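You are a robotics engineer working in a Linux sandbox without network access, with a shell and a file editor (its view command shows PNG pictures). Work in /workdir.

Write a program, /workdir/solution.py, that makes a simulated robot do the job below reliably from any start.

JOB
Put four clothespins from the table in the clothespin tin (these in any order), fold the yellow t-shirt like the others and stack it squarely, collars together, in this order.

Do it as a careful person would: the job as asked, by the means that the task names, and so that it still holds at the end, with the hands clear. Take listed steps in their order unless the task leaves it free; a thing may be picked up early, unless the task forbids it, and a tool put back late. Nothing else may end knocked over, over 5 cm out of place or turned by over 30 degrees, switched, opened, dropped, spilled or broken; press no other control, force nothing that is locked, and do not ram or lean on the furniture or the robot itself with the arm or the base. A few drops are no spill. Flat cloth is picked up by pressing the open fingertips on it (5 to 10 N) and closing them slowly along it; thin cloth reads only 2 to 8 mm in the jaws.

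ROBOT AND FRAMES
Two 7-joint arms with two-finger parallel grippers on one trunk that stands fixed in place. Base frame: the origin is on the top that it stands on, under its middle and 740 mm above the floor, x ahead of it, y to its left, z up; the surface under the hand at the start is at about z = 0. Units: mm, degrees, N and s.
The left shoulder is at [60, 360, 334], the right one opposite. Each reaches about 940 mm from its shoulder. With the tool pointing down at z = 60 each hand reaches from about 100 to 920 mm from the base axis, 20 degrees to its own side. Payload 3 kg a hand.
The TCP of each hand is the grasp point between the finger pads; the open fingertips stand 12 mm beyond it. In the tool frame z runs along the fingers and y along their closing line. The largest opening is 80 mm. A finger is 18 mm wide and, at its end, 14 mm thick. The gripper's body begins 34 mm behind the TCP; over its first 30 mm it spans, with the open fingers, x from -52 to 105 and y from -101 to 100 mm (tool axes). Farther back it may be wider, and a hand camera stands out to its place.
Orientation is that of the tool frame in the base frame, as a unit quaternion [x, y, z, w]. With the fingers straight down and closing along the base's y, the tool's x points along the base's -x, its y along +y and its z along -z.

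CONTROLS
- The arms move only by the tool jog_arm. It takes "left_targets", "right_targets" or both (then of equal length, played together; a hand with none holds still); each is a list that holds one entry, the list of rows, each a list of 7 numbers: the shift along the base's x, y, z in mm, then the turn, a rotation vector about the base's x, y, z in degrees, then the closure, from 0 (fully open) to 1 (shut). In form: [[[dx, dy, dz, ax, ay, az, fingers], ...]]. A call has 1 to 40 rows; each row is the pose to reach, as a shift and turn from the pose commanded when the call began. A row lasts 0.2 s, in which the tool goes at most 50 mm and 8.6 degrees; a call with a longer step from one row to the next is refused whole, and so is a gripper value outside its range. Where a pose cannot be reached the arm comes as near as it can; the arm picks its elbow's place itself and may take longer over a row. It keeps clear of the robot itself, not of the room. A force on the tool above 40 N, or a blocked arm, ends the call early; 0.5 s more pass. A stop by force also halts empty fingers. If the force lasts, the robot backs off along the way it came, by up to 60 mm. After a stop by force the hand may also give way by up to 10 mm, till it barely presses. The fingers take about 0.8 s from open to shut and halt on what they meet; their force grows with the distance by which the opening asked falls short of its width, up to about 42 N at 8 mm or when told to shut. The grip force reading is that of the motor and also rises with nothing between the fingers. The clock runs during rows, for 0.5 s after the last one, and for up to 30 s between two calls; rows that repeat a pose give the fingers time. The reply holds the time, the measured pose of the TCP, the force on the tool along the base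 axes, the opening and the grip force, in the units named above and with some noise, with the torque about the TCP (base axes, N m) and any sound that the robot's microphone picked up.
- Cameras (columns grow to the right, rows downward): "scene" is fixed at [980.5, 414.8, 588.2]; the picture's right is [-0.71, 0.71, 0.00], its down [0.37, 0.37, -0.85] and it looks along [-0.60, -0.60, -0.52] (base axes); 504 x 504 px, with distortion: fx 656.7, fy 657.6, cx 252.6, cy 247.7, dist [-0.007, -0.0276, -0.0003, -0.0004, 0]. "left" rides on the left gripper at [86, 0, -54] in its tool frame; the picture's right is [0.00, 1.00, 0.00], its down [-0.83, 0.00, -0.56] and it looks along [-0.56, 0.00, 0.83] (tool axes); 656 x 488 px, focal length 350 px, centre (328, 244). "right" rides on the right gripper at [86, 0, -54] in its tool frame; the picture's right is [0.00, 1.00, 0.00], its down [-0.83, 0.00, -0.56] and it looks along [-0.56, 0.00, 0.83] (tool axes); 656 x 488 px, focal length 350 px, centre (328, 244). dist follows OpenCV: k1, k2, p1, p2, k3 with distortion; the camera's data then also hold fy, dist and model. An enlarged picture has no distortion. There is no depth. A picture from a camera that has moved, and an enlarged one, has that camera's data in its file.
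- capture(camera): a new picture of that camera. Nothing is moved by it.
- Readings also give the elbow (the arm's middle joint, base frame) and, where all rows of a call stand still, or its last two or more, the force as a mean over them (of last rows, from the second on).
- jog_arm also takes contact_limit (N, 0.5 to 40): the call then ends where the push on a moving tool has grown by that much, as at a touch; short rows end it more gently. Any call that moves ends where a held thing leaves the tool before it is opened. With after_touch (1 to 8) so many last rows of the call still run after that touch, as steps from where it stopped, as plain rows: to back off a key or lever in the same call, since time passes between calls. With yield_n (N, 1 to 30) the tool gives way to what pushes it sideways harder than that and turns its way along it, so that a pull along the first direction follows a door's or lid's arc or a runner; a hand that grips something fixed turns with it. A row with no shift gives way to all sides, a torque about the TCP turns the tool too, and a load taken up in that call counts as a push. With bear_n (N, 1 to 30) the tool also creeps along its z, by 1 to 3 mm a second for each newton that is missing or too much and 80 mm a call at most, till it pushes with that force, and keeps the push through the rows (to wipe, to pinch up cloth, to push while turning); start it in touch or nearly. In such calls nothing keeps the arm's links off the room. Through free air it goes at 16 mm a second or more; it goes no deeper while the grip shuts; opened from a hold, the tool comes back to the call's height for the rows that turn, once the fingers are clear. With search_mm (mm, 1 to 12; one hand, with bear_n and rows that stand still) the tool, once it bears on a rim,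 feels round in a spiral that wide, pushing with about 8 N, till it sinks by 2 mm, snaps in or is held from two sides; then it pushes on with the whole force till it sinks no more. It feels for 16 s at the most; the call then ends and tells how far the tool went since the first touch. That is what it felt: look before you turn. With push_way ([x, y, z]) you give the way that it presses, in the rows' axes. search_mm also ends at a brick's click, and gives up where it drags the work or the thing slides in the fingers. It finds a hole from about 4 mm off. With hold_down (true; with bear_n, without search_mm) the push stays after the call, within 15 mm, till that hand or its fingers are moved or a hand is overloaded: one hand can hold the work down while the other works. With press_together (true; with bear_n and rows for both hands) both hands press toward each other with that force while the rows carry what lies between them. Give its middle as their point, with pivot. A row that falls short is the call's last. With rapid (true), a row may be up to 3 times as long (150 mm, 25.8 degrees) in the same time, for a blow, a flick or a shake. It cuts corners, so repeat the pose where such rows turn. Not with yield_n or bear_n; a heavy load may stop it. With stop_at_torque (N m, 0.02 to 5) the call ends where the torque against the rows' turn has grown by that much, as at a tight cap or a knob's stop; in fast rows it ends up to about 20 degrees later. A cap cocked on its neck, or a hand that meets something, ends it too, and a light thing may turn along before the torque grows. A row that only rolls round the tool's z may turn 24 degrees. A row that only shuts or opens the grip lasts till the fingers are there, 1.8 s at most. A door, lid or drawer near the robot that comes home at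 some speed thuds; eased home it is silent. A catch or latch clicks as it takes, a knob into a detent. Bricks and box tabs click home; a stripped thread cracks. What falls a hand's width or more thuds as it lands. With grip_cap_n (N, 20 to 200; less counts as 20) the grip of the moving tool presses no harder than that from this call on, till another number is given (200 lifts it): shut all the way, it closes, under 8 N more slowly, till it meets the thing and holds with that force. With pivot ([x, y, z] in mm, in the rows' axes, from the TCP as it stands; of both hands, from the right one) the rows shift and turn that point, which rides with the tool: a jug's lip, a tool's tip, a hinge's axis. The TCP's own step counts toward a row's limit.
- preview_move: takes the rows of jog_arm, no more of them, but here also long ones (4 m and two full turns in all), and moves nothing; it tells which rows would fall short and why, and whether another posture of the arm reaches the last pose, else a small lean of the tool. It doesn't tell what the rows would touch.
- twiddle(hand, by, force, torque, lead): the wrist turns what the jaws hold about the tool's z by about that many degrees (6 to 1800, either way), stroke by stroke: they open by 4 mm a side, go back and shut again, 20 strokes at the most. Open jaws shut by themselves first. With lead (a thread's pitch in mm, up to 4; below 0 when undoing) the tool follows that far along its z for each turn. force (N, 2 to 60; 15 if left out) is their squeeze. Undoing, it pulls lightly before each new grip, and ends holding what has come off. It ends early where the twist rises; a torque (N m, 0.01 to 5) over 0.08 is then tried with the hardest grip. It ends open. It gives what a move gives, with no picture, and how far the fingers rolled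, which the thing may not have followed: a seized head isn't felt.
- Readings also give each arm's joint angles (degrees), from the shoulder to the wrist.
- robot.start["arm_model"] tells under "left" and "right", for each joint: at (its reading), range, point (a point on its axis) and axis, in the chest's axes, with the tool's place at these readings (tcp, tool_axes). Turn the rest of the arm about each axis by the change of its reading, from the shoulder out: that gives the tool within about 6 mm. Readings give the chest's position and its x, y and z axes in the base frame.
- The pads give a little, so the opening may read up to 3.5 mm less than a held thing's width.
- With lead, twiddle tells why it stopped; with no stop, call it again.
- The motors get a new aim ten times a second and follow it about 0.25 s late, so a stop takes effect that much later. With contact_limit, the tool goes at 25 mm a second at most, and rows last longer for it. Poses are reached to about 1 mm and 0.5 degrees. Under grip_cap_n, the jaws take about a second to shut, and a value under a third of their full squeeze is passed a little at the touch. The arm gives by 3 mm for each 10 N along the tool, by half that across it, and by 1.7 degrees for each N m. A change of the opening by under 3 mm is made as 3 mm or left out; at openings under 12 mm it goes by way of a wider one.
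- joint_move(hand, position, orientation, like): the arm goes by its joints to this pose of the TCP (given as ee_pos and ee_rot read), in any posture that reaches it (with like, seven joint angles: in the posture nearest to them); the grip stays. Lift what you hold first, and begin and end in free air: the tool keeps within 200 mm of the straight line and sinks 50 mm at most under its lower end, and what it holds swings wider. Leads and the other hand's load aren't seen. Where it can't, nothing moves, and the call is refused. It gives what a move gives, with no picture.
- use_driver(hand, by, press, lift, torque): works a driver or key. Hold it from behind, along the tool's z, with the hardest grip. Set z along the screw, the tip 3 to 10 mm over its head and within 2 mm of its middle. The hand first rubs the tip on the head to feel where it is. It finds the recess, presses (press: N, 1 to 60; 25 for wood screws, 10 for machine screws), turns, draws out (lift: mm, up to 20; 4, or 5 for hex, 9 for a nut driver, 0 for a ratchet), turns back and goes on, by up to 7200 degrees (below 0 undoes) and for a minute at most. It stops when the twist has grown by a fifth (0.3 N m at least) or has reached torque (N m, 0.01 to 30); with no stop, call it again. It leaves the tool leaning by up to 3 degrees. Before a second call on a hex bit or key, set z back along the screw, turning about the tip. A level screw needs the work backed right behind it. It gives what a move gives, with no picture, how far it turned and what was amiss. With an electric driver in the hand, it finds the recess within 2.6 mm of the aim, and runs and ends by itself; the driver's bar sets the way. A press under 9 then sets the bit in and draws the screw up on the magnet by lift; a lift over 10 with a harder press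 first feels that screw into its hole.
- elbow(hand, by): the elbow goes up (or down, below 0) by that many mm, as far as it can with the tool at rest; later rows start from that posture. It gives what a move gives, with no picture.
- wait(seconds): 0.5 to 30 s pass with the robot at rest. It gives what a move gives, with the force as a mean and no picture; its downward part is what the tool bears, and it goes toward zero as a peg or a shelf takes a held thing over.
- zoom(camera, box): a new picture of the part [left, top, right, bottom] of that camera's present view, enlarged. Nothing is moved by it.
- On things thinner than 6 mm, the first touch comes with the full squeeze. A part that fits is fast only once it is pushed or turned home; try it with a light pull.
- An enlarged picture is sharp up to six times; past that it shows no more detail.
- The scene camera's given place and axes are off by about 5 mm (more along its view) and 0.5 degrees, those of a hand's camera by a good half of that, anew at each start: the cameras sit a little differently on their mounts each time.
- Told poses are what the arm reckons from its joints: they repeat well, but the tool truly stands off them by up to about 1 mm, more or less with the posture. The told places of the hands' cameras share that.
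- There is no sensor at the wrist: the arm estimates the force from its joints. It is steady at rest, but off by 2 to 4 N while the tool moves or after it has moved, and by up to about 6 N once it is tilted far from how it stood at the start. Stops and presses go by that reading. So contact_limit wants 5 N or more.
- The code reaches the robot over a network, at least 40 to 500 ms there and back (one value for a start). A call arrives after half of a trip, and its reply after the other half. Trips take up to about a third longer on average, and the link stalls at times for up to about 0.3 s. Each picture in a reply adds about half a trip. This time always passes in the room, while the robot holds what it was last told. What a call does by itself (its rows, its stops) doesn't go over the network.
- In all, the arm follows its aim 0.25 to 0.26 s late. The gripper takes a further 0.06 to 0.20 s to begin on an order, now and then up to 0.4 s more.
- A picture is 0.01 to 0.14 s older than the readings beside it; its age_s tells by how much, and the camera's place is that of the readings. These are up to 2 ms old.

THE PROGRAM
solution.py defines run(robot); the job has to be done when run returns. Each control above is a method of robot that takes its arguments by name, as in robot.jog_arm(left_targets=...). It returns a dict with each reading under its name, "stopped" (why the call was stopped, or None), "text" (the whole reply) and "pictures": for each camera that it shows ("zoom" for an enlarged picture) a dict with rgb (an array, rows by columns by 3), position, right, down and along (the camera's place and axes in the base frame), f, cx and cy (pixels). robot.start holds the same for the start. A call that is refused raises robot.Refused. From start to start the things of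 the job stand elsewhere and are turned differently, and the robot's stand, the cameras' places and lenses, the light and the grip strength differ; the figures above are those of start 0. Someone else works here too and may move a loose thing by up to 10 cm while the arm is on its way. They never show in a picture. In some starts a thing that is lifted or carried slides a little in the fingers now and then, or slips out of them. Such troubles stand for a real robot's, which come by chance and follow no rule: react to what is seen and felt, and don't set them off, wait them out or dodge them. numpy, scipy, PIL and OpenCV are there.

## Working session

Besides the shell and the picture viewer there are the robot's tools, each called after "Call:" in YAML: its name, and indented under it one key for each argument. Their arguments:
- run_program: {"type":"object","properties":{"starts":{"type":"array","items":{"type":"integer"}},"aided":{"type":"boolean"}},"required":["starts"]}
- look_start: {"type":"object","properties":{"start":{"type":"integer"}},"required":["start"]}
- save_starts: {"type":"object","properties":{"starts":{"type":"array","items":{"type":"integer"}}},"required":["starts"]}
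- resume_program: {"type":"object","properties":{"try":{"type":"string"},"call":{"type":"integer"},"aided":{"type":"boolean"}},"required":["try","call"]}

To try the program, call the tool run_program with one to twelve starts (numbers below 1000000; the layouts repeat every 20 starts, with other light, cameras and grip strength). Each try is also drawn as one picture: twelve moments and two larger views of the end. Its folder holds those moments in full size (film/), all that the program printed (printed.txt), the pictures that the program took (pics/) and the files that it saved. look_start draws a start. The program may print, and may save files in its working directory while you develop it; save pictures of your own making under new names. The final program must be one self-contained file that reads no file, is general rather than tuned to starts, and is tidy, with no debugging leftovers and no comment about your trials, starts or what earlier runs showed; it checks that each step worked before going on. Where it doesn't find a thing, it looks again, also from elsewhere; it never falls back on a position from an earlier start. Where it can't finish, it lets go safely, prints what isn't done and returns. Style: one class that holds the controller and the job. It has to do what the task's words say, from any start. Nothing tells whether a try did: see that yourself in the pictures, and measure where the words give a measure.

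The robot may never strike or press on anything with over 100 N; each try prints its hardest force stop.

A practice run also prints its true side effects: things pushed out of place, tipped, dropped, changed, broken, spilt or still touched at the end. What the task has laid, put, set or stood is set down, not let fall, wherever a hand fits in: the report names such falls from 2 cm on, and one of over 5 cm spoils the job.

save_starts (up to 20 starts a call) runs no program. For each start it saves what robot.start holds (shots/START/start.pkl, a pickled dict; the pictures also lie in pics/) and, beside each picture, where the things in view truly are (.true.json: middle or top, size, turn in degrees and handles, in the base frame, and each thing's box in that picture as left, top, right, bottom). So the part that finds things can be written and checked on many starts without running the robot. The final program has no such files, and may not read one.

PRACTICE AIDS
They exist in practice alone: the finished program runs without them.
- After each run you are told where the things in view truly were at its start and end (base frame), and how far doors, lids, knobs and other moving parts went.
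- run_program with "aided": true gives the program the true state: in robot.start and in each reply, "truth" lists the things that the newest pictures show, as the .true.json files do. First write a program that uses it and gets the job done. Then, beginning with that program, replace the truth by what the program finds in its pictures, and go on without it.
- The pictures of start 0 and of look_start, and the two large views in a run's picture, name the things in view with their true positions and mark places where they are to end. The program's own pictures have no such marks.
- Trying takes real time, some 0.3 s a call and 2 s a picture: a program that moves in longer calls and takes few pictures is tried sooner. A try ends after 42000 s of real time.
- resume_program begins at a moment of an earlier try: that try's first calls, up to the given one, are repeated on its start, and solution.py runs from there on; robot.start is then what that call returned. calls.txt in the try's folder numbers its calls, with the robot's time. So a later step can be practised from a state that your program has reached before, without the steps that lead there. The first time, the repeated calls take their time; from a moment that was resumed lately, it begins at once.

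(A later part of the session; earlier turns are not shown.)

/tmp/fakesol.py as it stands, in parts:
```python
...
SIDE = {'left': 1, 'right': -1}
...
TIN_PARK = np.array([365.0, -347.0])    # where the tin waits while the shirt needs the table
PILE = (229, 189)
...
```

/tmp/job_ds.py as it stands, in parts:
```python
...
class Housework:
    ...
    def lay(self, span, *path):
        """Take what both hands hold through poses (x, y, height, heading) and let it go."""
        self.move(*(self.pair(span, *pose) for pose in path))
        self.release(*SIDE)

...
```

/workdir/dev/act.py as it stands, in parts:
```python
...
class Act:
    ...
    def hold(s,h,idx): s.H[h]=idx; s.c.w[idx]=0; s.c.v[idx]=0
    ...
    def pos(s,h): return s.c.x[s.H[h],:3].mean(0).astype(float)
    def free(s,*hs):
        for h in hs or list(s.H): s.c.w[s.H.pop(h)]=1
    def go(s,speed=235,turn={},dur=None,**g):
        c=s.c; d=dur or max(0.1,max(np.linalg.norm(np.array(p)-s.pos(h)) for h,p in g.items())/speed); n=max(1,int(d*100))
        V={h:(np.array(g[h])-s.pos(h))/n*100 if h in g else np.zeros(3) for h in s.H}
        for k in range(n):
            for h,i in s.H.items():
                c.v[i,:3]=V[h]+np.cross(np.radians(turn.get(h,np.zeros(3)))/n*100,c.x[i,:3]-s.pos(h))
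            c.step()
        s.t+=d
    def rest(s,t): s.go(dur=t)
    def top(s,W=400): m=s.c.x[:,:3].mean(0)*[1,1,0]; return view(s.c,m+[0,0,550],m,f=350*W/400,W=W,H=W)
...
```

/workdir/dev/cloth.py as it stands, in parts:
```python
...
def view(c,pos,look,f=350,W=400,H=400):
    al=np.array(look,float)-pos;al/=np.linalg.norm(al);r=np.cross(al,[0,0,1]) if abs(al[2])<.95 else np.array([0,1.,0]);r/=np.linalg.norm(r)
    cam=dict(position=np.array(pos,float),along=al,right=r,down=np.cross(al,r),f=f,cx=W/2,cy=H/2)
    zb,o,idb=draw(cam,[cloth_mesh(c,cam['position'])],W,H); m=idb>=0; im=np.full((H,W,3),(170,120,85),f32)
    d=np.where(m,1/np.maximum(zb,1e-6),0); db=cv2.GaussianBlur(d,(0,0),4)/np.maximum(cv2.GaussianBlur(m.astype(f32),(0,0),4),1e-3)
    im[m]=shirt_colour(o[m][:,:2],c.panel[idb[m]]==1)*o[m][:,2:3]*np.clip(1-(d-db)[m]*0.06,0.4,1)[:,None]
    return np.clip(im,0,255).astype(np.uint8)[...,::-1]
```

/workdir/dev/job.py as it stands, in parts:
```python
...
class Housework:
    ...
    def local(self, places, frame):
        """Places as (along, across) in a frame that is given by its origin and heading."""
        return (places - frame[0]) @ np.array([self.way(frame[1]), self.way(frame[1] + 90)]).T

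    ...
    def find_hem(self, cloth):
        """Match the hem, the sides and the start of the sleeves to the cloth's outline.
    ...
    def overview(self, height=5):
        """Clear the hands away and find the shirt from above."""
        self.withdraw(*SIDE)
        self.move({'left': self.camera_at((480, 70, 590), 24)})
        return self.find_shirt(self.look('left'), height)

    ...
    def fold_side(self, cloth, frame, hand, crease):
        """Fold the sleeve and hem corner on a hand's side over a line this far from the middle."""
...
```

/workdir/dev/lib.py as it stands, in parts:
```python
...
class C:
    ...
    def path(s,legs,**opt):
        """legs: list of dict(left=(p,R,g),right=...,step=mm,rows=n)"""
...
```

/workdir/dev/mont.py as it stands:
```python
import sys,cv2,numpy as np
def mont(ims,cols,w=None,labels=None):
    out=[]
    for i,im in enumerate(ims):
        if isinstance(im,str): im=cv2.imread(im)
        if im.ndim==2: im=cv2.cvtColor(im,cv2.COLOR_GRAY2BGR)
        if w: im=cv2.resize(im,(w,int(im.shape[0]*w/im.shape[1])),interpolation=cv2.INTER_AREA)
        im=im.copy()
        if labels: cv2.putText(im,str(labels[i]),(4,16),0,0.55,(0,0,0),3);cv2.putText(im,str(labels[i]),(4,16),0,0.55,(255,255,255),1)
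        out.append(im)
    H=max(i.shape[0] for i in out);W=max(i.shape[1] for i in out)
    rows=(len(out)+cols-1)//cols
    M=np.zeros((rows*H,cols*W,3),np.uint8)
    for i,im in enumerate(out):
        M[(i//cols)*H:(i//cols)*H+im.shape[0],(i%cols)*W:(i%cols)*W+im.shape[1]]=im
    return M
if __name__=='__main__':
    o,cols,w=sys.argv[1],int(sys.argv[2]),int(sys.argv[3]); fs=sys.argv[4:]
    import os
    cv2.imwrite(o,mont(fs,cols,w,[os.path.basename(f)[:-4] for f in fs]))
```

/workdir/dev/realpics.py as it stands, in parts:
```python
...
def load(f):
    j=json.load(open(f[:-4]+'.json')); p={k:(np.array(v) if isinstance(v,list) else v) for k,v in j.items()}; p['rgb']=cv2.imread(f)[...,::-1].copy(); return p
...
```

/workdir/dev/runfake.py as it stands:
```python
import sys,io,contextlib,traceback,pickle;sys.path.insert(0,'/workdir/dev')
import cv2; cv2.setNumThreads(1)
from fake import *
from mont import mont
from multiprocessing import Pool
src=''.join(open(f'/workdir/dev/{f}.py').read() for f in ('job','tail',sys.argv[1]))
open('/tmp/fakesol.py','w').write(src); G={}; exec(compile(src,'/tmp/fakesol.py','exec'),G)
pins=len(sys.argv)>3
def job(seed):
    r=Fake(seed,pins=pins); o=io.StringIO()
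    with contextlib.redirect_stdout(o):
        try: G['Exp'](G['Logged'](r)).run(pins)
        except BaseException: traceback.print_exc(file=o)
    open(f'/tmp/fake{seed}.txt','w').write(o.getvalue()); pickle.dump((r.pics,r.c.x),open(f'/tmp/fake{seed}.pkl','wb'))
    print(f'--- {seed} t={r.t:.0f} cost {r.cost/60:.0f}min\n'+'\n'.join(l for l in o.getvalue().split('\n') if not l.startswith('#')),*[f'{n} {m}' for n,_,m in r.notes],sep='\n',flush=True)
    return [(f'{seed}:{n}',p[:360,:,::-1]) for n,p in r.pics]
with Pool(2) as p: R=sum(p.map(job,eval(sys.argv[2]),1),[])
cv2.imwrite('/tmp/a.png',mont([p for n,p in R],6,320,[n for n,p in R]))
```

```bash
cd /workdir; ls runs/008_start3/pics runs/008_start3/film runs/008_start3; tail -30 runs/008_start3/printed.txt | cut -c1-260; sed -n 200,275p dev/cloth.py
```

```text
runs/008_start3:
calls.txt
film
film.png
pics
printed.txt
solution.py

runs/008_start3/film:
00_0s.png
01_19s.png
02_36s.png
03_62s.png
04_81s.png
05_99s.png
06_121s.png
07_150s.png
08_184s.png
09_237s.png
10_289s.png
11_326s.png

runs/008_start3/pics:
000_left.json
000_left.png
000_right.json
000_right.png
000_scene.json
000_scene.png
002_right.json
002_right.png
005_right.json
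005_right.png
013_right.json
013_right.png
016_right.json
016_right.png
022_right.json
022_right.png
028_right.json
028_right.png
035_right.json
035_right.png
041_right.json
041_right.png
047_right.json
047_right.png
054_right.json
054_right.png
060_right.json
060_right.png
067_right.json
067_right.png
075_right.json
075_right.png
078_left.json
078_left.png
080_left.json
080_left.png
085_right.json
085_right.png
092_left.json
092_left.png
102_left.json
102_left.png
103_zoom.json
103_zoom.png
114_left.json
114_left.png
124_left.json
124_left.png
125_zoom.json
125_zoom.png
135_left.json
135_left.png
136_zoom.json
136_zoom.png
145_left.json
145_left.png
#113 overview capture real3 own [[325, -127, 2], [335, 66, 17], [641, 82, 36], [639, -201, 3]] neck [747.0, 19.0, -2.0] open 0.73 {'centre': [550.0, -2.0, 7.0], 'corners': [[749.0, 88.0, 8.0], [330.0, 118.0, 15.0], [325.0, -127.0, 2.0], [672.0, -187.0, 7.0]], 
== side: area 108k ink 0 x 312.0..734.0 y -208.0..120.0
side -1 {'right': (np.float64(315.97851472533426), np.float64(191.02344331408952)), 'left': (18, np.float64(121.79739469046189))}
#114 pinch jog_arm real29 t=306.1 17r  L[ 350. -104.   20.] w36.7 F[-1. -1.  0.] j[ 44.  34.  12. 125. -17.  23.  70.] R[ 647. -175.   20.] w34.3 F[ 1. -2. -0.] j[  -3.   43.   20.  109.  -26.   32. -145.]  
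#115 pinch jog_arm real256 t=313.9 6r {'bear_n': 7} L[ 350. -105.   15.] w4.1 F[-1. -1.  7.] j[ 45.  35.  12. 124. -18.  22.  70.] R[ 649. -175.   15.] w4.3 F[ 0. -0.  6.] j[  -3.   44.   20.  109.  -26.   32. -145.]  
#116 carry_over jog_arm real70 t=316.8 10r  L[351. -40.  25.] w4.1 F[ 0. -2.  0.] j[ 40.  28.  11. 136. -17.  18.  66.] R[649.  25.  25.] w4.3 F[-1. -2. -0.] j[  15.   55.   22.   86.  -26.   45. -132.]  
#117 carry_over jog_arm real243 t=323.2 3r  L[350. -40. 111.] w40.0 F[-1. -1. -1.] j[ 35.  15.  18. 139.  -9.  28.  60.] R[649.  25. 111.] w40.5 F[-2. -2. -1.] j[  12.   46.   26.   88.  -23.   51. -133.]  
#118 overview jog_arm real11 t=325.9 15r  L[379. -23. 172.] w40.0 F[-0. -1. -1.] j[ 29.   8.  20. 135.   1.  40.  48.] R[597. -57. 147.] w40.5 F[-1. -2.  0.] j[-30.  56.  70. 108. -60.  64. -91.]  left hand out of reach, approached as far as the arm can: row 3
Traceback (most recent call last):
  File "solution.py", line 695, in run
    Exp(Logged(robot)).run()
    ~~~~~~~~~~~~~~~~~~~~~~^^
  File "solution.py", line 687, in run
    self.stack(self.fold(cloth), os.getcwd()[-1] in '03')
               ~~~~~~~~~^^^^^^^
  File "solution.py", line 621, in fold
    cloth, _ = self.see('side'); L = np.c_[(cloth - o) @ a, (cloth - o) @ b]
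               ~~~~~~~~^^^^^^^^
  File "solution.py", line 563, in see
    picture = self.overview()
  File "solution.py", line 411, in overview
    self.move({'left': self.camera_at((480, 70, 590), 24), 'right': self.aside('right')})
    ~~~~~~~~~^^^^^^^^^^^^^^^^^^^^^^^^^^^^^^^^^^^^^^^^^^^^^^^^^^^^^^^^^^^^^^^^^^^^^^^^^^^^
  File "solution.py", line 139, in move
    raise RuntimeError('a move fell short: %s' % self.now['stopped'])
RuntimeError: a move fell short: None
''')
def seg(a,b,h):
    a=np.array(a,float);b=np.array(b,float);n=max(1,round(np.linalg.norm(b-a)/h)); return [a+(b-a)*i/n for i in range(n+1)]
PAT=dict(hem=(158,0),pit=(157,252),cuff_lo=(192,233),cuff_hi=(243,313),shoulder=(138,386),hps=(54,425),back=17,front=52,apple=228)
def shirt(h=15,P=PAT):
    verts={};UV=[];T=[];panel=[]
    def vid(p,key):
        k=(round(p[0],2),round(p[1],2),key)
        if k not in verts: verts[k]=len(UV);UV.append((p[0],p[1],key))
        return verts[k]
    for key,depth in ((1,P['front']),(-1,P['back'])):
        nx,ny=P['hps']; th=np.linspace(0,np.pi/2,7 if key==1 else 5)
        neck=[np.array([nx*np.cos(t),ny-depth*np.sin(t)]) for t in th] if key==1 else [np.array([nx*(1-i/4),ny-depth*(1-(1-i/4)**2)]) for i in range(5)]
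        half=[(p,0) for p in seg((0,0),P['hem'],h)[:-1]]+[(p,1) for p in seg(P['hem'],P['pit'],h)[:-1]+seg(P['pit'],P['cuff_lo'],h)]+[(p,0) for p in seg(P['cuff_lo'],P['cuff_hi'],h)[1:-1]]+[(p,1) for p in seg(P['cuff_hi'],P['shoulder'],h)[:-1]+seg(P['shoulder'],P['hps'],h)]+[(p,0) for p in neck[1:]]
        ring=half+[(p*[-1,1],s) for p,s in half[-2:0:-1]]
        poly=np.array([p for p,s in ring],f32); pts=[p for p,s in ring]; ids=[vid(p,0 if s else key) for p,s in ring]
        for j,y in enumerate(np.arange(h*.87,460,h*.87)):
            for x in (np.arange(-20,21)+0.5*(j%2))*h:
                if cv2.pointPolygonTest(poly,(x,y),True)>0.5*h: pts.append(np.array([x,y]));ids.append(vid((x,y),key))
        pts=np.array(pts);ids=np.array(ids)
        for t in Delaunay(pts).simplices:
            a,b,c=pts[t]; ar=(b-a)[0]*(c-a)[1]-(b-a)[1]*(c-a)[0]
            if abs(ar)>8 and cv2.pointPolygonTest(poly,tuple(pts[t].mean(0)),True)>0.5:
                T.append(ids[t] if ar*key>0 else ids[t[::-1]]);panel.append(key)
    return np.array(UV),np.array(T,i32),np.array(panel)
class Cloth:
    def __init__(s,c=10.,mu=0.45,mut=0.55,drag=6.,damp=1.5,h=2.4,comp=0.15):
        s.UV,s.T,s.panel=shirt(); UV=s.UV[:,:2]; s.nv=n=len(UV); s.par=(h,mu,mut,drag,damp,comp); s.dt=0.001
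        ed={}
        for t in s.T:
            for k in range(3): ed.setdefault(tuple(sorted((t[k],t[(k+1)%3]))),[]).append(t[(k+2)%3])
        keys=list(ed); np.random.RandomState(1).shuffle(keys)
        s.E=np.array(keys,i32); s.L=np.linalg.norm(UV[s.E[:,0]]-UV[s.E[:,1]],axis=1).astype(f32); BI=[];BW=[]
        for a,b in keys:
            o=ed[(a,b)]
            if len(o)!=2 or o[0]==o[1]: continue
            e=UV[b]-UV[a]; l=np.linalg.norm(e); e/=l; q=np.zeros(4); A=0
            for k in (0,1):
                r=UV[o[k]]-UV[a]; t=r@e; hh=max(abs(r[0]*e[1]-r[1]*e[0]),4); q[2+k]=-l/hh; q[0]+=(l-t)/hh; q[1]+=t/hh; A+=l*hh/2
            al=c**3*9810*1.5/A*(q@q)/170*s.dt**2*(0.5 if s.UV[a,2]==0==s.UV[b,2] else 1)
            BI.append([a,b,*o]);BW.append(q*np.sqrt(al/(1+al)/(q@q)))
        s.BI=np.array(BI,i32);s.BW=np.array(BW,f32)
        s.x=np.zeros((n,4),f32); s.x[:,:2]=UV; s.x[:,2]=s.UV[:,2]*1.6+4
        s.xp=s.x.copy();s.v=np.zeros((n,4),f32);s.nor=s.v.copy();s.w=np.ones(n,f32);s.boxes([((0,0),0,(9000,9000),0)])
        M=40000;ne=len(s.E); s.buf=(np.zeros(32770,i32),np.zeros(ne,i32),np.zeros(ne,i32),np.zeros((ne,4),f32),np.zeros((ne,4),f32)); s.C=(np.zeros((M,4),i32),np.zeros((M,4),f32),np.zeros((M,4),f32)); s.M=M
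    def boxes(s,B):
        s.gnd=np.array([r for c,a,sz,top in B for r in ([c[0],c[1],top-109,0],[np.cos(np.radians(a)),np.sin(np.radians(a)),0,0],[sz[0]/2-9,sz[1]/2-9,100,0])],f32)
    def step(s,n=10):
        normals(s.x,s.nor,s.nv,s.T,len(s.T))
        s.m=detect(s.x,s.v,s.nv,s.T,len(s.T),s.E,len(s.E),*s.buf,*s.C,s.par[0],n*s.dt,s.M)
        solve(s.x,s.xp,s.v,s.nor,s.w,s.nv,s.E,s.L,len(s.E),s.BI,s.BW,len(s.BI),*s.C,s.m,s.gnd,len(s.gnd)//3,n,s.dt,*s.par)
    def near(s,u,v,side=None):
        d=np.linalg.norm(s.UV[:,:2]-[u,v],axis=1)+(0 if side is None else 100*(s.UV[:,2]==-side)); return int(d.argmin())
_tex=None
def shirt_colour(uv,front):
    col=np.tile(np.array([215,185,62],f32),(len(uv),1)); d=uv-[0,PAT['apple']]
    col[front&(np.hypot(d[:,0]/36,d[:,1]/37)<1)]=(225,85,62); col[front&(np.hypot(d[:,0]-9,d[:,1]-50)<10)]=(110,170,60)
    return col
def draw(cam,meshes,W=656,H=488):
    zb=np.zeros(W*H,f32);out=np.zeros((W*H,4),f32);idb=np.full(W*H,-1,i32)
    X=np.concatenate([m[0] for m in meshes]);A=np.concatenate([m[1] for m in meshes]).astype(f32);off=np.cumsum([0]+[len(m[0]) for m in meshes])
    T=np.concatenate([m[2]+o for m,o in zip(meshes,off)]).astype(i32)
    d=X-cam['position'];z=d@cam['along'];iz=np.where(z>8,1/np.maximum(z,8),-1)
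    P=np.c_[cam['cx']+cam['f']*(d@cam['right'])*iz,cam['cy']+cam['f']*(d@cam['down'])*iz,iz,0*z].astype(f32)
    raster(P,A,T,len(T),zb,out,idb,W,H); return zb.reshape(H,W),out.reshape(H,W,4),idb.reshape(H,W)
def cloth_mesh(c,eye):
    normals(c.x,c.nor,c.nv,c.T,len(c.T)); n=c.nor[:,:3]*np.sign(((eye-c.x[:,:3])*c.nor[:,:3]).sum(1,keepdims=True))
    sh=0.55+0.5*np.clip(n@np.array([0.35,-0.2,0.91]),0,1)
    return (c.x[:,:3].astype(float),np.c_[c.UV[:,:2],sh,0*sh],c.T)
def view(c,pos,look,f=350,W=400,H=400):
    al=np.array(look,float)-pos;al/=np.linalg.norm(al);r=np.cross(al,[0,0,1]) if abs(al[2])<.95 else np.array([0,1.,0]);r/=np.linalg.norm(r)
    cam=dict(position=np.array(pos,float),along=al,right=r,down=np.cross(al,r),f=f,cx=W/2,cy=H/2)
    zb,o,idb=draw(cam,[cloth_mesh(c,cam['position'])],W,H); m=idb>=0; im=np.full((H,W,3),(170,120,85),f32)
    d=np.where(m,1/np.maximum(zb,1e-6),0); db=cv2.GaussianBlur(d,(0,0),4)/np.maximum(cv2.GaussianBlur(m.astype(f32),(0,0),4),1e-3)
    im[m]=shirt_colour(o[m][:,:2],c.panel[idb[m]]==1)*o[m][:,2:3]*np.clip(1-(d-db)[m]*0.06,0.4,1)[:,None]
    return np.clip(im,0,255).astype(np.uint8)[...,::-1]
```

```bash
cd /workdir; rm -f /tmp/a.png; python3 dev/mont.py /tmp/a.png 3 600 runs/008_start3/pics/124_left.png runs/008_start3/pics/125_zoom.png runs/008_start3/pics/135_left.png runs/008_start3/pics/136_zoom.png runs/008_start3/pics/145_left.png runs/008_start3/film/11_326s.png
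```

```text
(no output)
```

View /tmp/a.png

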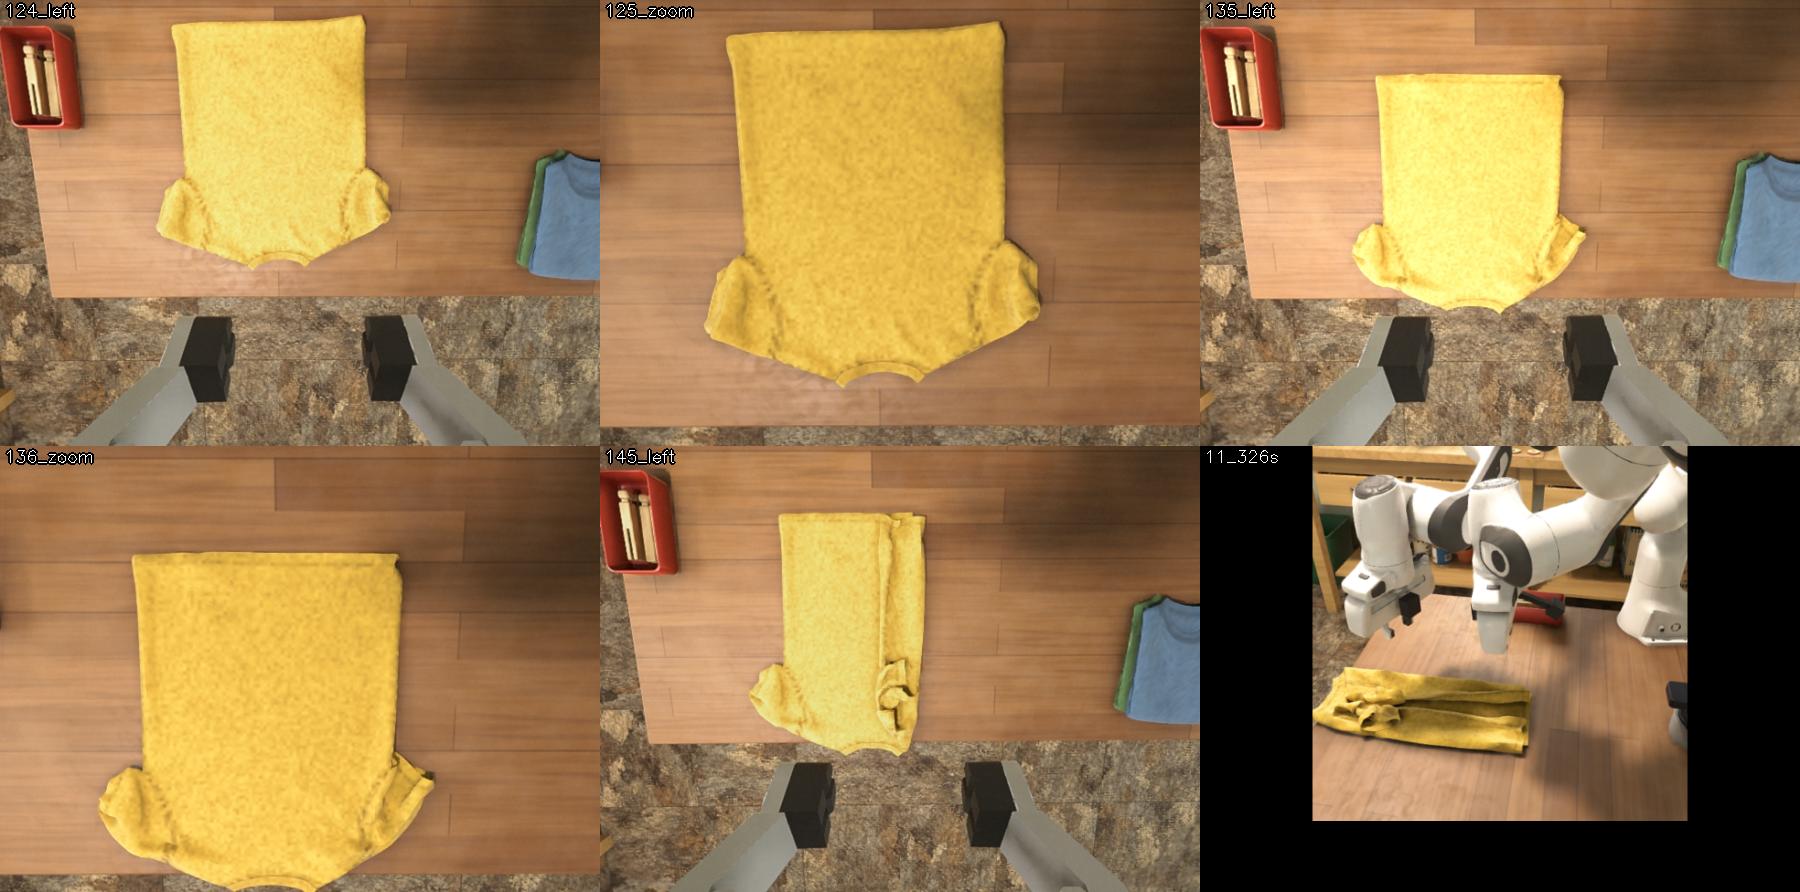

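```bash
mkdir -p /tmp/sided; cd /workdir; cat > dev/exp7.py <<'E'


class Exp(Housework):
    def run(self, pins=True):
        import pickle, os
        r = self.robot.r; self.tin = (TIN_PARK, 0)
        if os.path.exists(f'/tmp/flat/{r.seed}.pkl'): r.c.x[:] = pickle.load(open(f'/tmp/flat/{r.seed}.pkl', 'rb'))
        else:
            U = r.c.UV; r.c.x[:, :2] = self.local(U[:, 1::-1], (0, r.rs.uniform(-5, 5))) + (262, 0); r.c.x[:, 2] = 4.5 - U[:, 2] * 1.6; r.awake = 0.5
        cloth = self.overview()[0]; frame = self.find_hem(cloth)[0]
        for hand in SIDE: cloth = self.fold_side(cloth, frame, hand, PILE[1] / 2)
        pickle.dump((r.c.x, frame, r.c.par), open(f'/tmp/sided/{r.seed}.pkl', 'wb'))
E
export OMP_NUM_THREADS=1; rm -f /tmp/a.png; time python3 dev/runfake.py exp7 "[0,1,2,4,8,10,13,16]"
```

```text
--- 1 t=40 cost 6min

6 gap 29 [562.  60.  75.] [294.  73.  74.]
7 gap 27 [562.  12.  68.] [294.  46.  68.]
14 gap 29 [294. -58.  68.] [570. -11.  68.]
--- 0 t=40 cost 6min

7 gap 29 [545.  17. 111.] [274.  51. 111.]
--- 2 t=40 cost 6min

4 gap 23 [548. 173.  85.] [309. 125.  85.]
5 gap 29 [548. 173.  16.] [309. 125.  17.]
6 gap 27 [549. 168.  37.] [309. 121.  38.]
7 gap 23 [562.  42.  26.] [318.  39.  26.]
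8 gap 25 [555.  73. 125.] [333.   1. 125.]
11 gap 11 [ 337. -144.   85.] [ 592. -164.   85.]
12 gap 19 [ 337. -144.   18.] [ 592. -164.   18.]
13 gap 16 [ 337. -141.   39.] [ 591. -158.   39.]
14 gap -2 [329. -68.  26.] [574.   5.  26.]
15 gap 3 [343. -28. 125.] [565. -30. 125.]
--- 4 t=40 cost 6min

4 gap 9 [555. 175.  85.] [314. 147.  85.]
5 gap 18 [555. 175.  19.] [314. 147.  14.]
6 gap 16 [555. 169.  40.] [315. 143.  36.]
7 gap 10 [555.  16.  26.] [314.  44.  26.]
8 gap 14 [548.  49. 125.] [329.   5. 125.]
11 gap 20 [ 314. -133.   85.] [ 557. -177.   85.]
12 gap 28 [ 314. -133.   16.] [ 557. -177.   18.]
13 gap 24 [ 315. -130.   38.] [ 558. -170.   40.]
14 gap 6 [314. -54.  26.] [557. -10.  26.]
15 gap 10 [329. -15. 125.] [550. -44. 125.]
--- 8 t=41 cost 7min

6 gap 30 [556.  79.  75.] [284.  95.  76.]
7 gap 28 [556. -12.  26.] [284.  71.  26.]
8 gap 18 [550.  21. 124.] [301.  34. 124.]
--- 10 t=41 cost 7min

15 gap 30 [273. -13. 124.] [528.   1. 124.]
--- 13 t=40 cost 6min

13 gap 29 [294. -86.  74.] [566. -72.  74.]
14 gap 27 [294. -59.  68.] [566. -20.  68.]
--- 16 t=40 cost 6min

11 gap 26 [ 299. -141.   85.] [ 551. -187.   85.]
13 gap 27 [ 300. -128.   55.] [ 551. -160.   58.]
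14 gap 15 [299. -52.  26.] [551.  -6.  26.]
15 gap 17 [316. -12. 125.] [545. -40. 125.]
real	0m39.616s
user	1m14.287s
sys	0m0.413s
```

View /tmp/a.png

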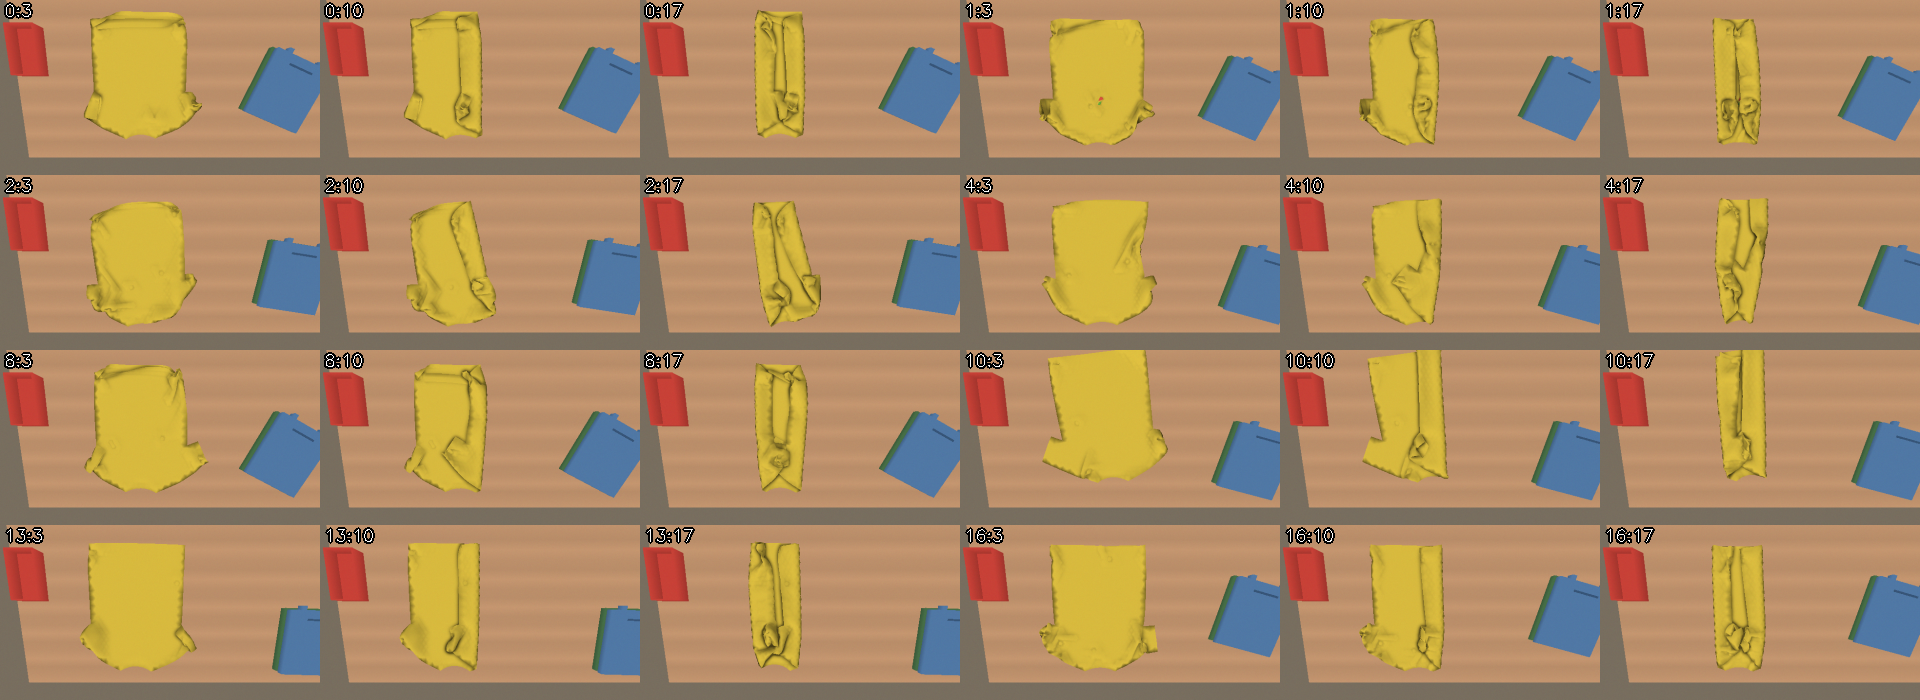

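```bash
cd /workdir; cat > /tmp/f1.py <<'E'
import sys,pickle;sys.path.insert(0,'/workdir/dev')
import cv2; cv2.setNumThreads(1)
from act import *
from multiprocessing import Pool
way=lambda a:np.array([np.cos(np.radians(a)),np.sin(np.radians(a))])
def job(arg):
    seed,rise,tilt=arg
    rs=np.random.RandomState(seed); a=Act(c=rs.uniform(10,14),mut=rs.uniform(.45,.7),mu=rs.uniform(.35,.5)); c=a.c
    x,fr,_=pickle.load(open(f'/tmp/sided/{seed}.pkl','rb')); c.x[:]=x
    c.x[:,:2]=(x[:,:2]-fr[0])@np.array([way(fr[1]),way(fr[1]+90)]).T; X=c.x
    L=X[:,0].max(); crease=L-225; S={}
    mid=np.median(X[X[:,0]>L-100,1])
    for h,s in (('l',1),('r',-1)):
        e=X[abs(X[:,1]-mid-70*s)<8,0].max(); p=np.array([e-10,mid+76*s])
        i=np.nonzero(np.hypot((X[:,0]-p[0])/16,(X[:,1]-p[1])/12)<1)[0]; a.hold(h,i); S[h]=a.pos(h)
    g=(S['l'][0]+S['r'][0])/2; D=2*(g-crease)
    for t in np.linspace(0,np.pi,13)[1:]:
        a.go(speed=180,turn={h:[0,-tilt/12,0] for h in S},**{h:S[h]+[-D*(1-np.cos(t))/2,0,rise*np.sin(t)**0.7+20*t/np.pi] for h in S})
    a.rest(0.3); a.free(); a.rest(0.8); X=c.x
    return a.top(320),f'{seed} r{rise} t{tilt} {np.ptp(X[:,0]):.0f}x{np.ptp(X[:,1]):.0f} h{X[:,2].max():.0f}'
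A=[(s,r,t) for r,t in eval(sys.argv[1]) for s in (0,1,2,4,8,10,13,16)]
with Pool(2) as p: R=p.map(job,A,1)
cv2.imwrite('/tmp/a.png',mont([r[0][70:250,60:260] for r in R],8,240,[r[1] for r in R]))
E
export OMP_NUM_THREADS=1; rm -f /tmp/a.png; time python3 /tmp/f1.py "[(150,0),(80,0),(40,0),(40,60),(80,60)]"
```

```text
/workdir/dev/act.py:11: RuntimeWarning: Mean of empty slice.
  def pos(s,h): return s.c.x[s.H[h],:3].mean(0).astype(float)
numpy/_core/_methods.py:136: RuntimeWarning: invalid value encountered in divide
  ret = um.true_divide(
/workdir/dev/act.py:11: RuntimeWarning: Mean of empty slice.
  def pos(s,h): return s.c.x[s.H[h],:3].mean(0).astype(float)
numpy/_core/_methods.py:136: RuntimeWarning: invalid value encountered in divide
  ret = um.true_divide(

real	3m22.824s
user	6m16.151s
sys	0m0.240s
```

View /tmp/a.png

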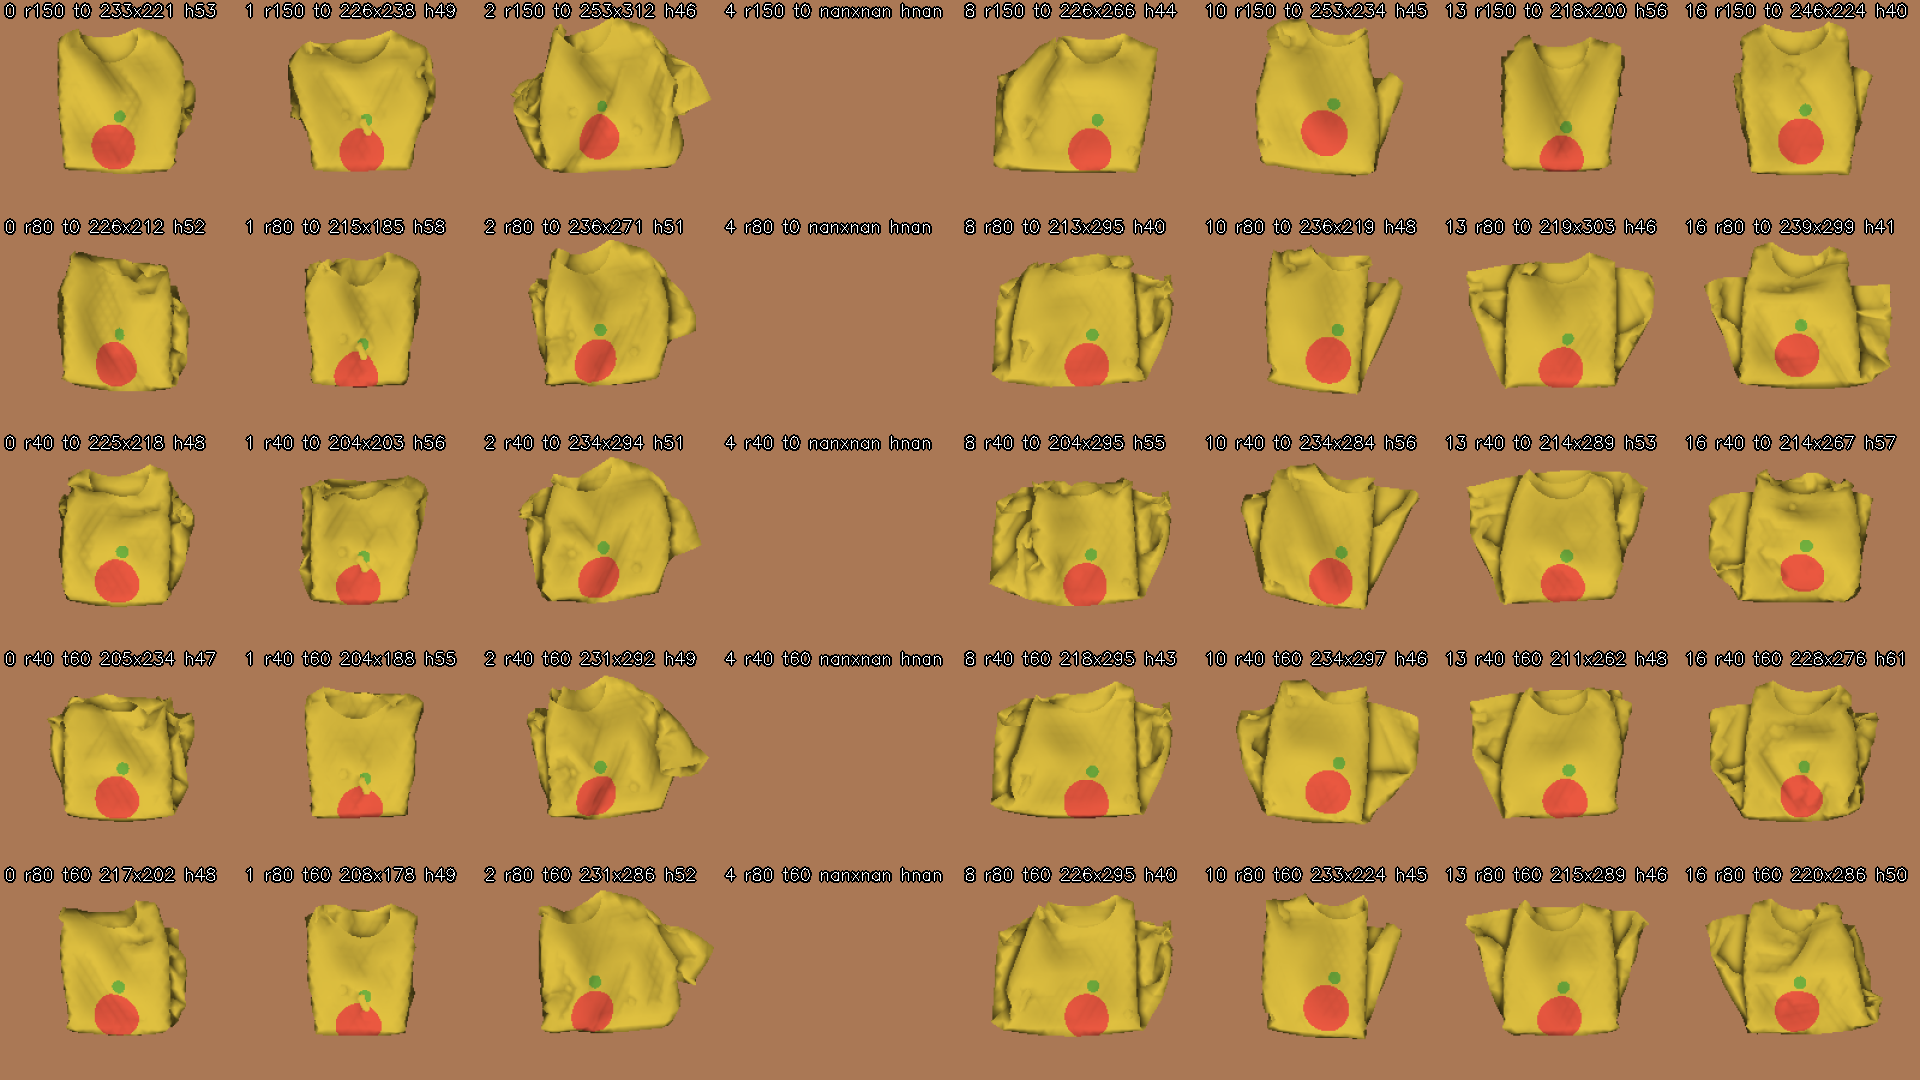

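```bash
cd /workdir; cat > /tmp/f2.py <<'E'
import sys,pickle;sys.path.insert(0,'/workdir/dev')
import cv2; cv2.setNumThreads(1)
from act import *
from multiprocessing import Pool
way=lambda a:np.array([np.cos(np.radians(a)),np.sin(np.radians(a))])
def grab(a,h,p,rx=16,ry=12):
    X=a.c.x; i=np.nonzero(np.hypot((X[:,0]-p[0])/rx,(X[:,1]-p[1])/ry)<1)[0]; a.hold(h,i); return a.pos(h)
def arc(a,S,G,rise,n=10,speed=190,tilt=None):
    for t in np.linspace(0,np.pi,n+1)[1:]:
        a.go(speed=speed,turn={h:np.array(tilt)/n for h in S} if tilt else {},**{h:S[h]+(G[h]-S[h])*(1-np.cos(t))/2+[0,0,rise*np.sin(t)] for h in S})
def job(arg):
    seed,P=arg; out=[]
    rs=np.random.RandomState(seed); a=Act(c=rs.uniform(10,14),mut=rs.uniform(.45,.7),mu=rs.uniform(.35,.5)); c=a.c
    x=pickle.load(open(f'/tmp/flat/{seed}.pkl','rb')); fr=pickle.load(open(f'/tmp/sided/{seed}.pkl','rb'))[1]; c.x[:]=x
    c.x[:,:2]=(x[:,:2]-fr[0])@np.array([way(fr[1]),way(fr[1]+90)]).T; X=c.x
    snap=lambda t:out.append((view(c,np.array([P.get('cx',230),0,550.]),np.array([P.get('cx',230),0,0.]),f=300,W=200,H=280),f'{seed} {t} {np.ptp(X[:,0]):.0f}x{np.ptp(X[:,1]):.0f} h{X[:,2].max():.0f}'))
    cr=P['crease']
    for s in (1,-1):
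        m=np.nonzero(abs(X[:,0]-310)<60)[0]; k=m[(X[m,1]*s).argmax()]
        S={'l':grab(a,'l',X[k,:2]-[0,s*P['inset']]),'r':grab(a,'r',[30,s*((X[abs(X[:,0]-30)<8,1]*s).max()-11)])}
        arc(a,S,{h:np.array([p[0],s*2*cr-p[1]-s*P.get('more',0)*(h=='l'),16]) for h,p in S.items()},55); a.free(); a.rest(0.5)
    snap('s')
    L=X[:,0].max(); S={}
    for h,s in (('l',1),('r',-1)): S[h]=grab(a,h,[X[abs(X[:,1]-70*s)<10,0].min()+8,74*s])
    end=L-P['short']
    arc(a,S,{h:np.array([end-8,p[1],28]) for h,p in S.items()},P['rise'],12); a.free(); a.rest(0.6); snap('h')
    for h,s in (('l',1),('r',-1)): S[h]=grab(a,h,[X[abs(X[:,1]-72*s)<10,0].max()-P['deep'],74*s],20)
    a.go(speed=200,**{h:p+[-60,0,130] for h,p in S.items()}); a.go(speed=200,**{h:p+[-150,0,290] for h,p in S.items()}); a.rest(0.5)
    for dx,z in ((-150,225),(-190,185),(-270,110),(-350,50),(-400,25)): a.go(speed=170,**{h:np.r_[p[:2]+[dx,0],z] for h,p in S.items()})
    a.free(); a.rest(0.7); P=dict(P,cx=130); snap('f')
    return out
A=[(s,P) for P in eval(sys.argv[1]) for s in (0,1,2,8,10,13,16,4)]
def safe(a):
    try: return job(a)
    except Exception as e: return [(np.zeros((280,200,3),'u1'),'err')]*3
with Pool(2) as p: R=p.map(safe,A,1)
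R=[r[k] for j in range(0,len(R),8) for k in range(3) for r in R[j:j+8]]
cv2.imwrite('/tmp/a.png',mont([r[0] for r in R],8,220,[r[1] for r in R]))
E
export OMP_NUM_THREADS=1; rm -f /tmp/a.png; time python3 /tmp/f2.py "[dict(crease=89,inset=12,short=22,rise=150,deep=12)]"
```

```text
/workdir/dev/act.py:11: RuntimeWarning: Mean of empty slice.
  def pos(s,h): return s.c.x[s.H[h],:3].mean(0).astype(float)
numpy/_core/_methods.py:136: RuntimeWarning: invalid value encountered in divide
  ret = um.true_divide(
/workdir/dev/act.py:11: RuntimeWarning: Mean of empty slice.
  def pos(s,h): return s.c.x[s.H[h],:3].mean(0).astype(float)
numpy/_core/_methods.py:136: RuntimeWarning: invalid value encountered in divide
  ret = um.true_divide(

real	0m53.222s
user	1m40.868s
sys	0m0.104s
```

View /tmp/a.png

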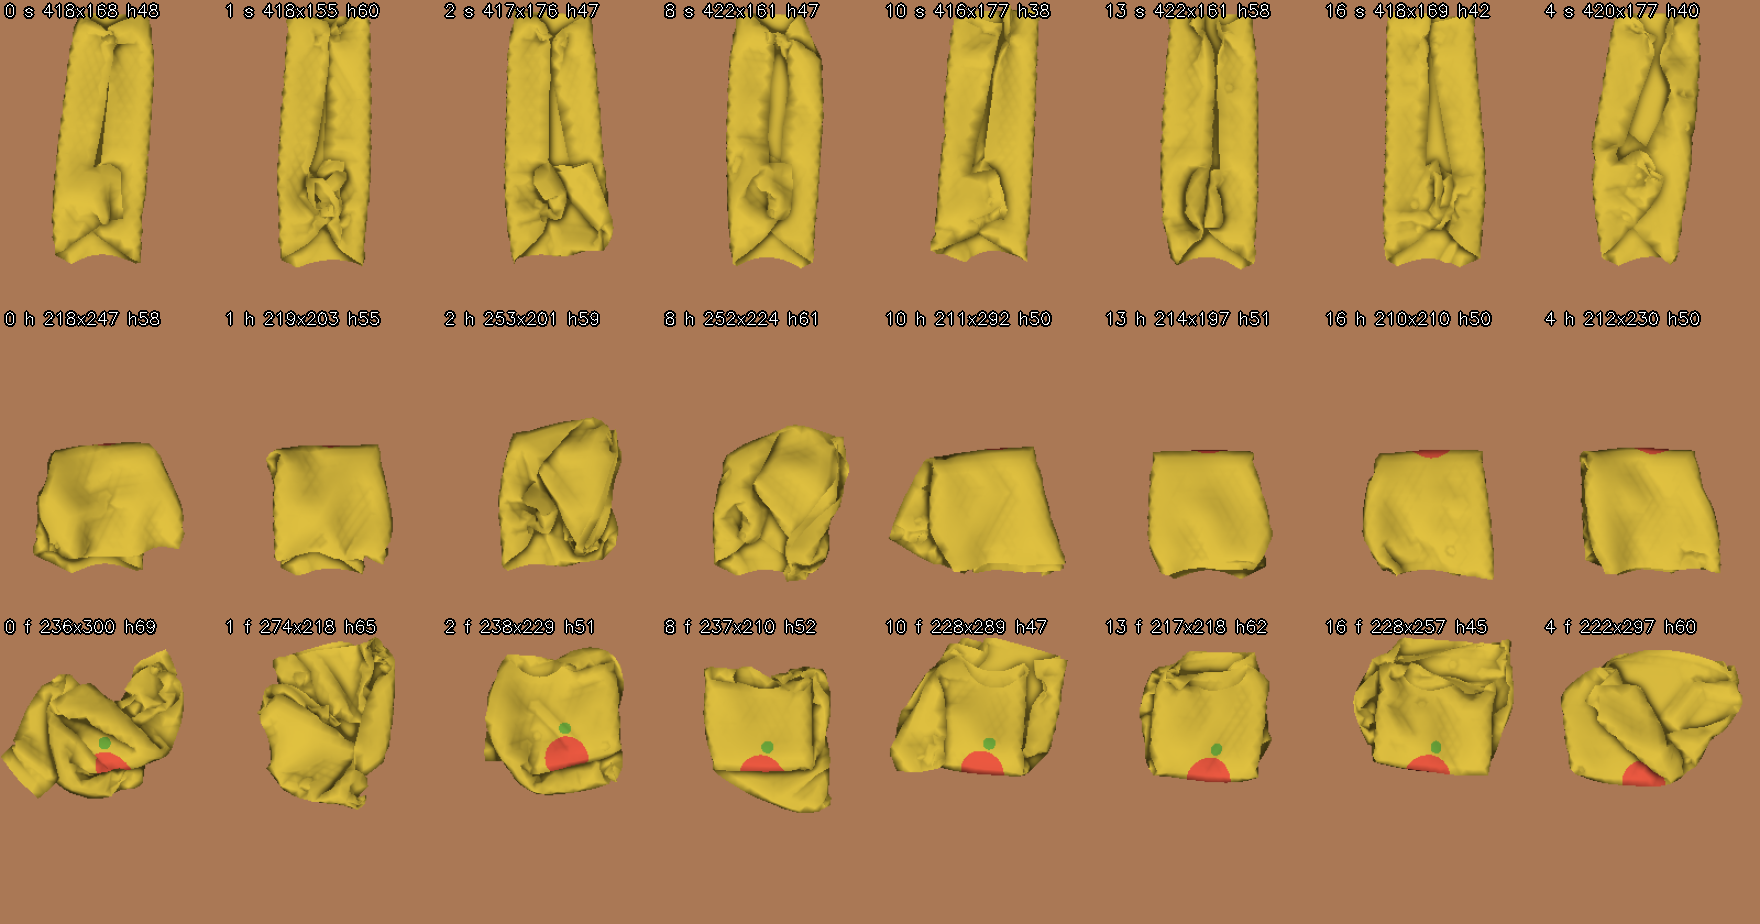

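```bash
cd /workdir
python3 - <<'E'
s=open('/tmp/f1.py').read()
s=s.replace("seed,rise,tilt=arg","seed,(rise,tilt,ac,ins,speed)=arg").replace("mid-70*s)<8,0].max(); p=np.array([e-10,mid+76*s])","mid-(ac-4)*s)<10,0].max(); p=np.array([e-ins,mid+ac*s])").replace("speed=180","speed=speed").replace("np.sin(t)**0.7","np.sin(t)")
s=s.replace("f'{seed} r{rise} t{tilt} ","f'{seed} {rise},{ac},{ins},{speed} ").replace("A=[(s,r,t) for r,t in eval(sys.argv[1]) for s in (0,1,2,4,8,10,13,16)]","A=[(s,P) for P in eval(sys.argv[1]) for s in (0,1,8,10,13,16)]").replace("R],8,240","R],6,280")
open('/tmp/f1.py','w').write(s)
E
export OMP_NUM_THREADS=1; rm -f /tmp/a.png; time python3 /tmp/f1.py "[(170,0,60,18,200),(170,0,60,28,200),(170,0,76,18,600),(170,0,60,18,600),(200,0,60,22,400)]"
```

```text
real	0m53.353s
user	1m43.555s
sys	0m0.216s
```

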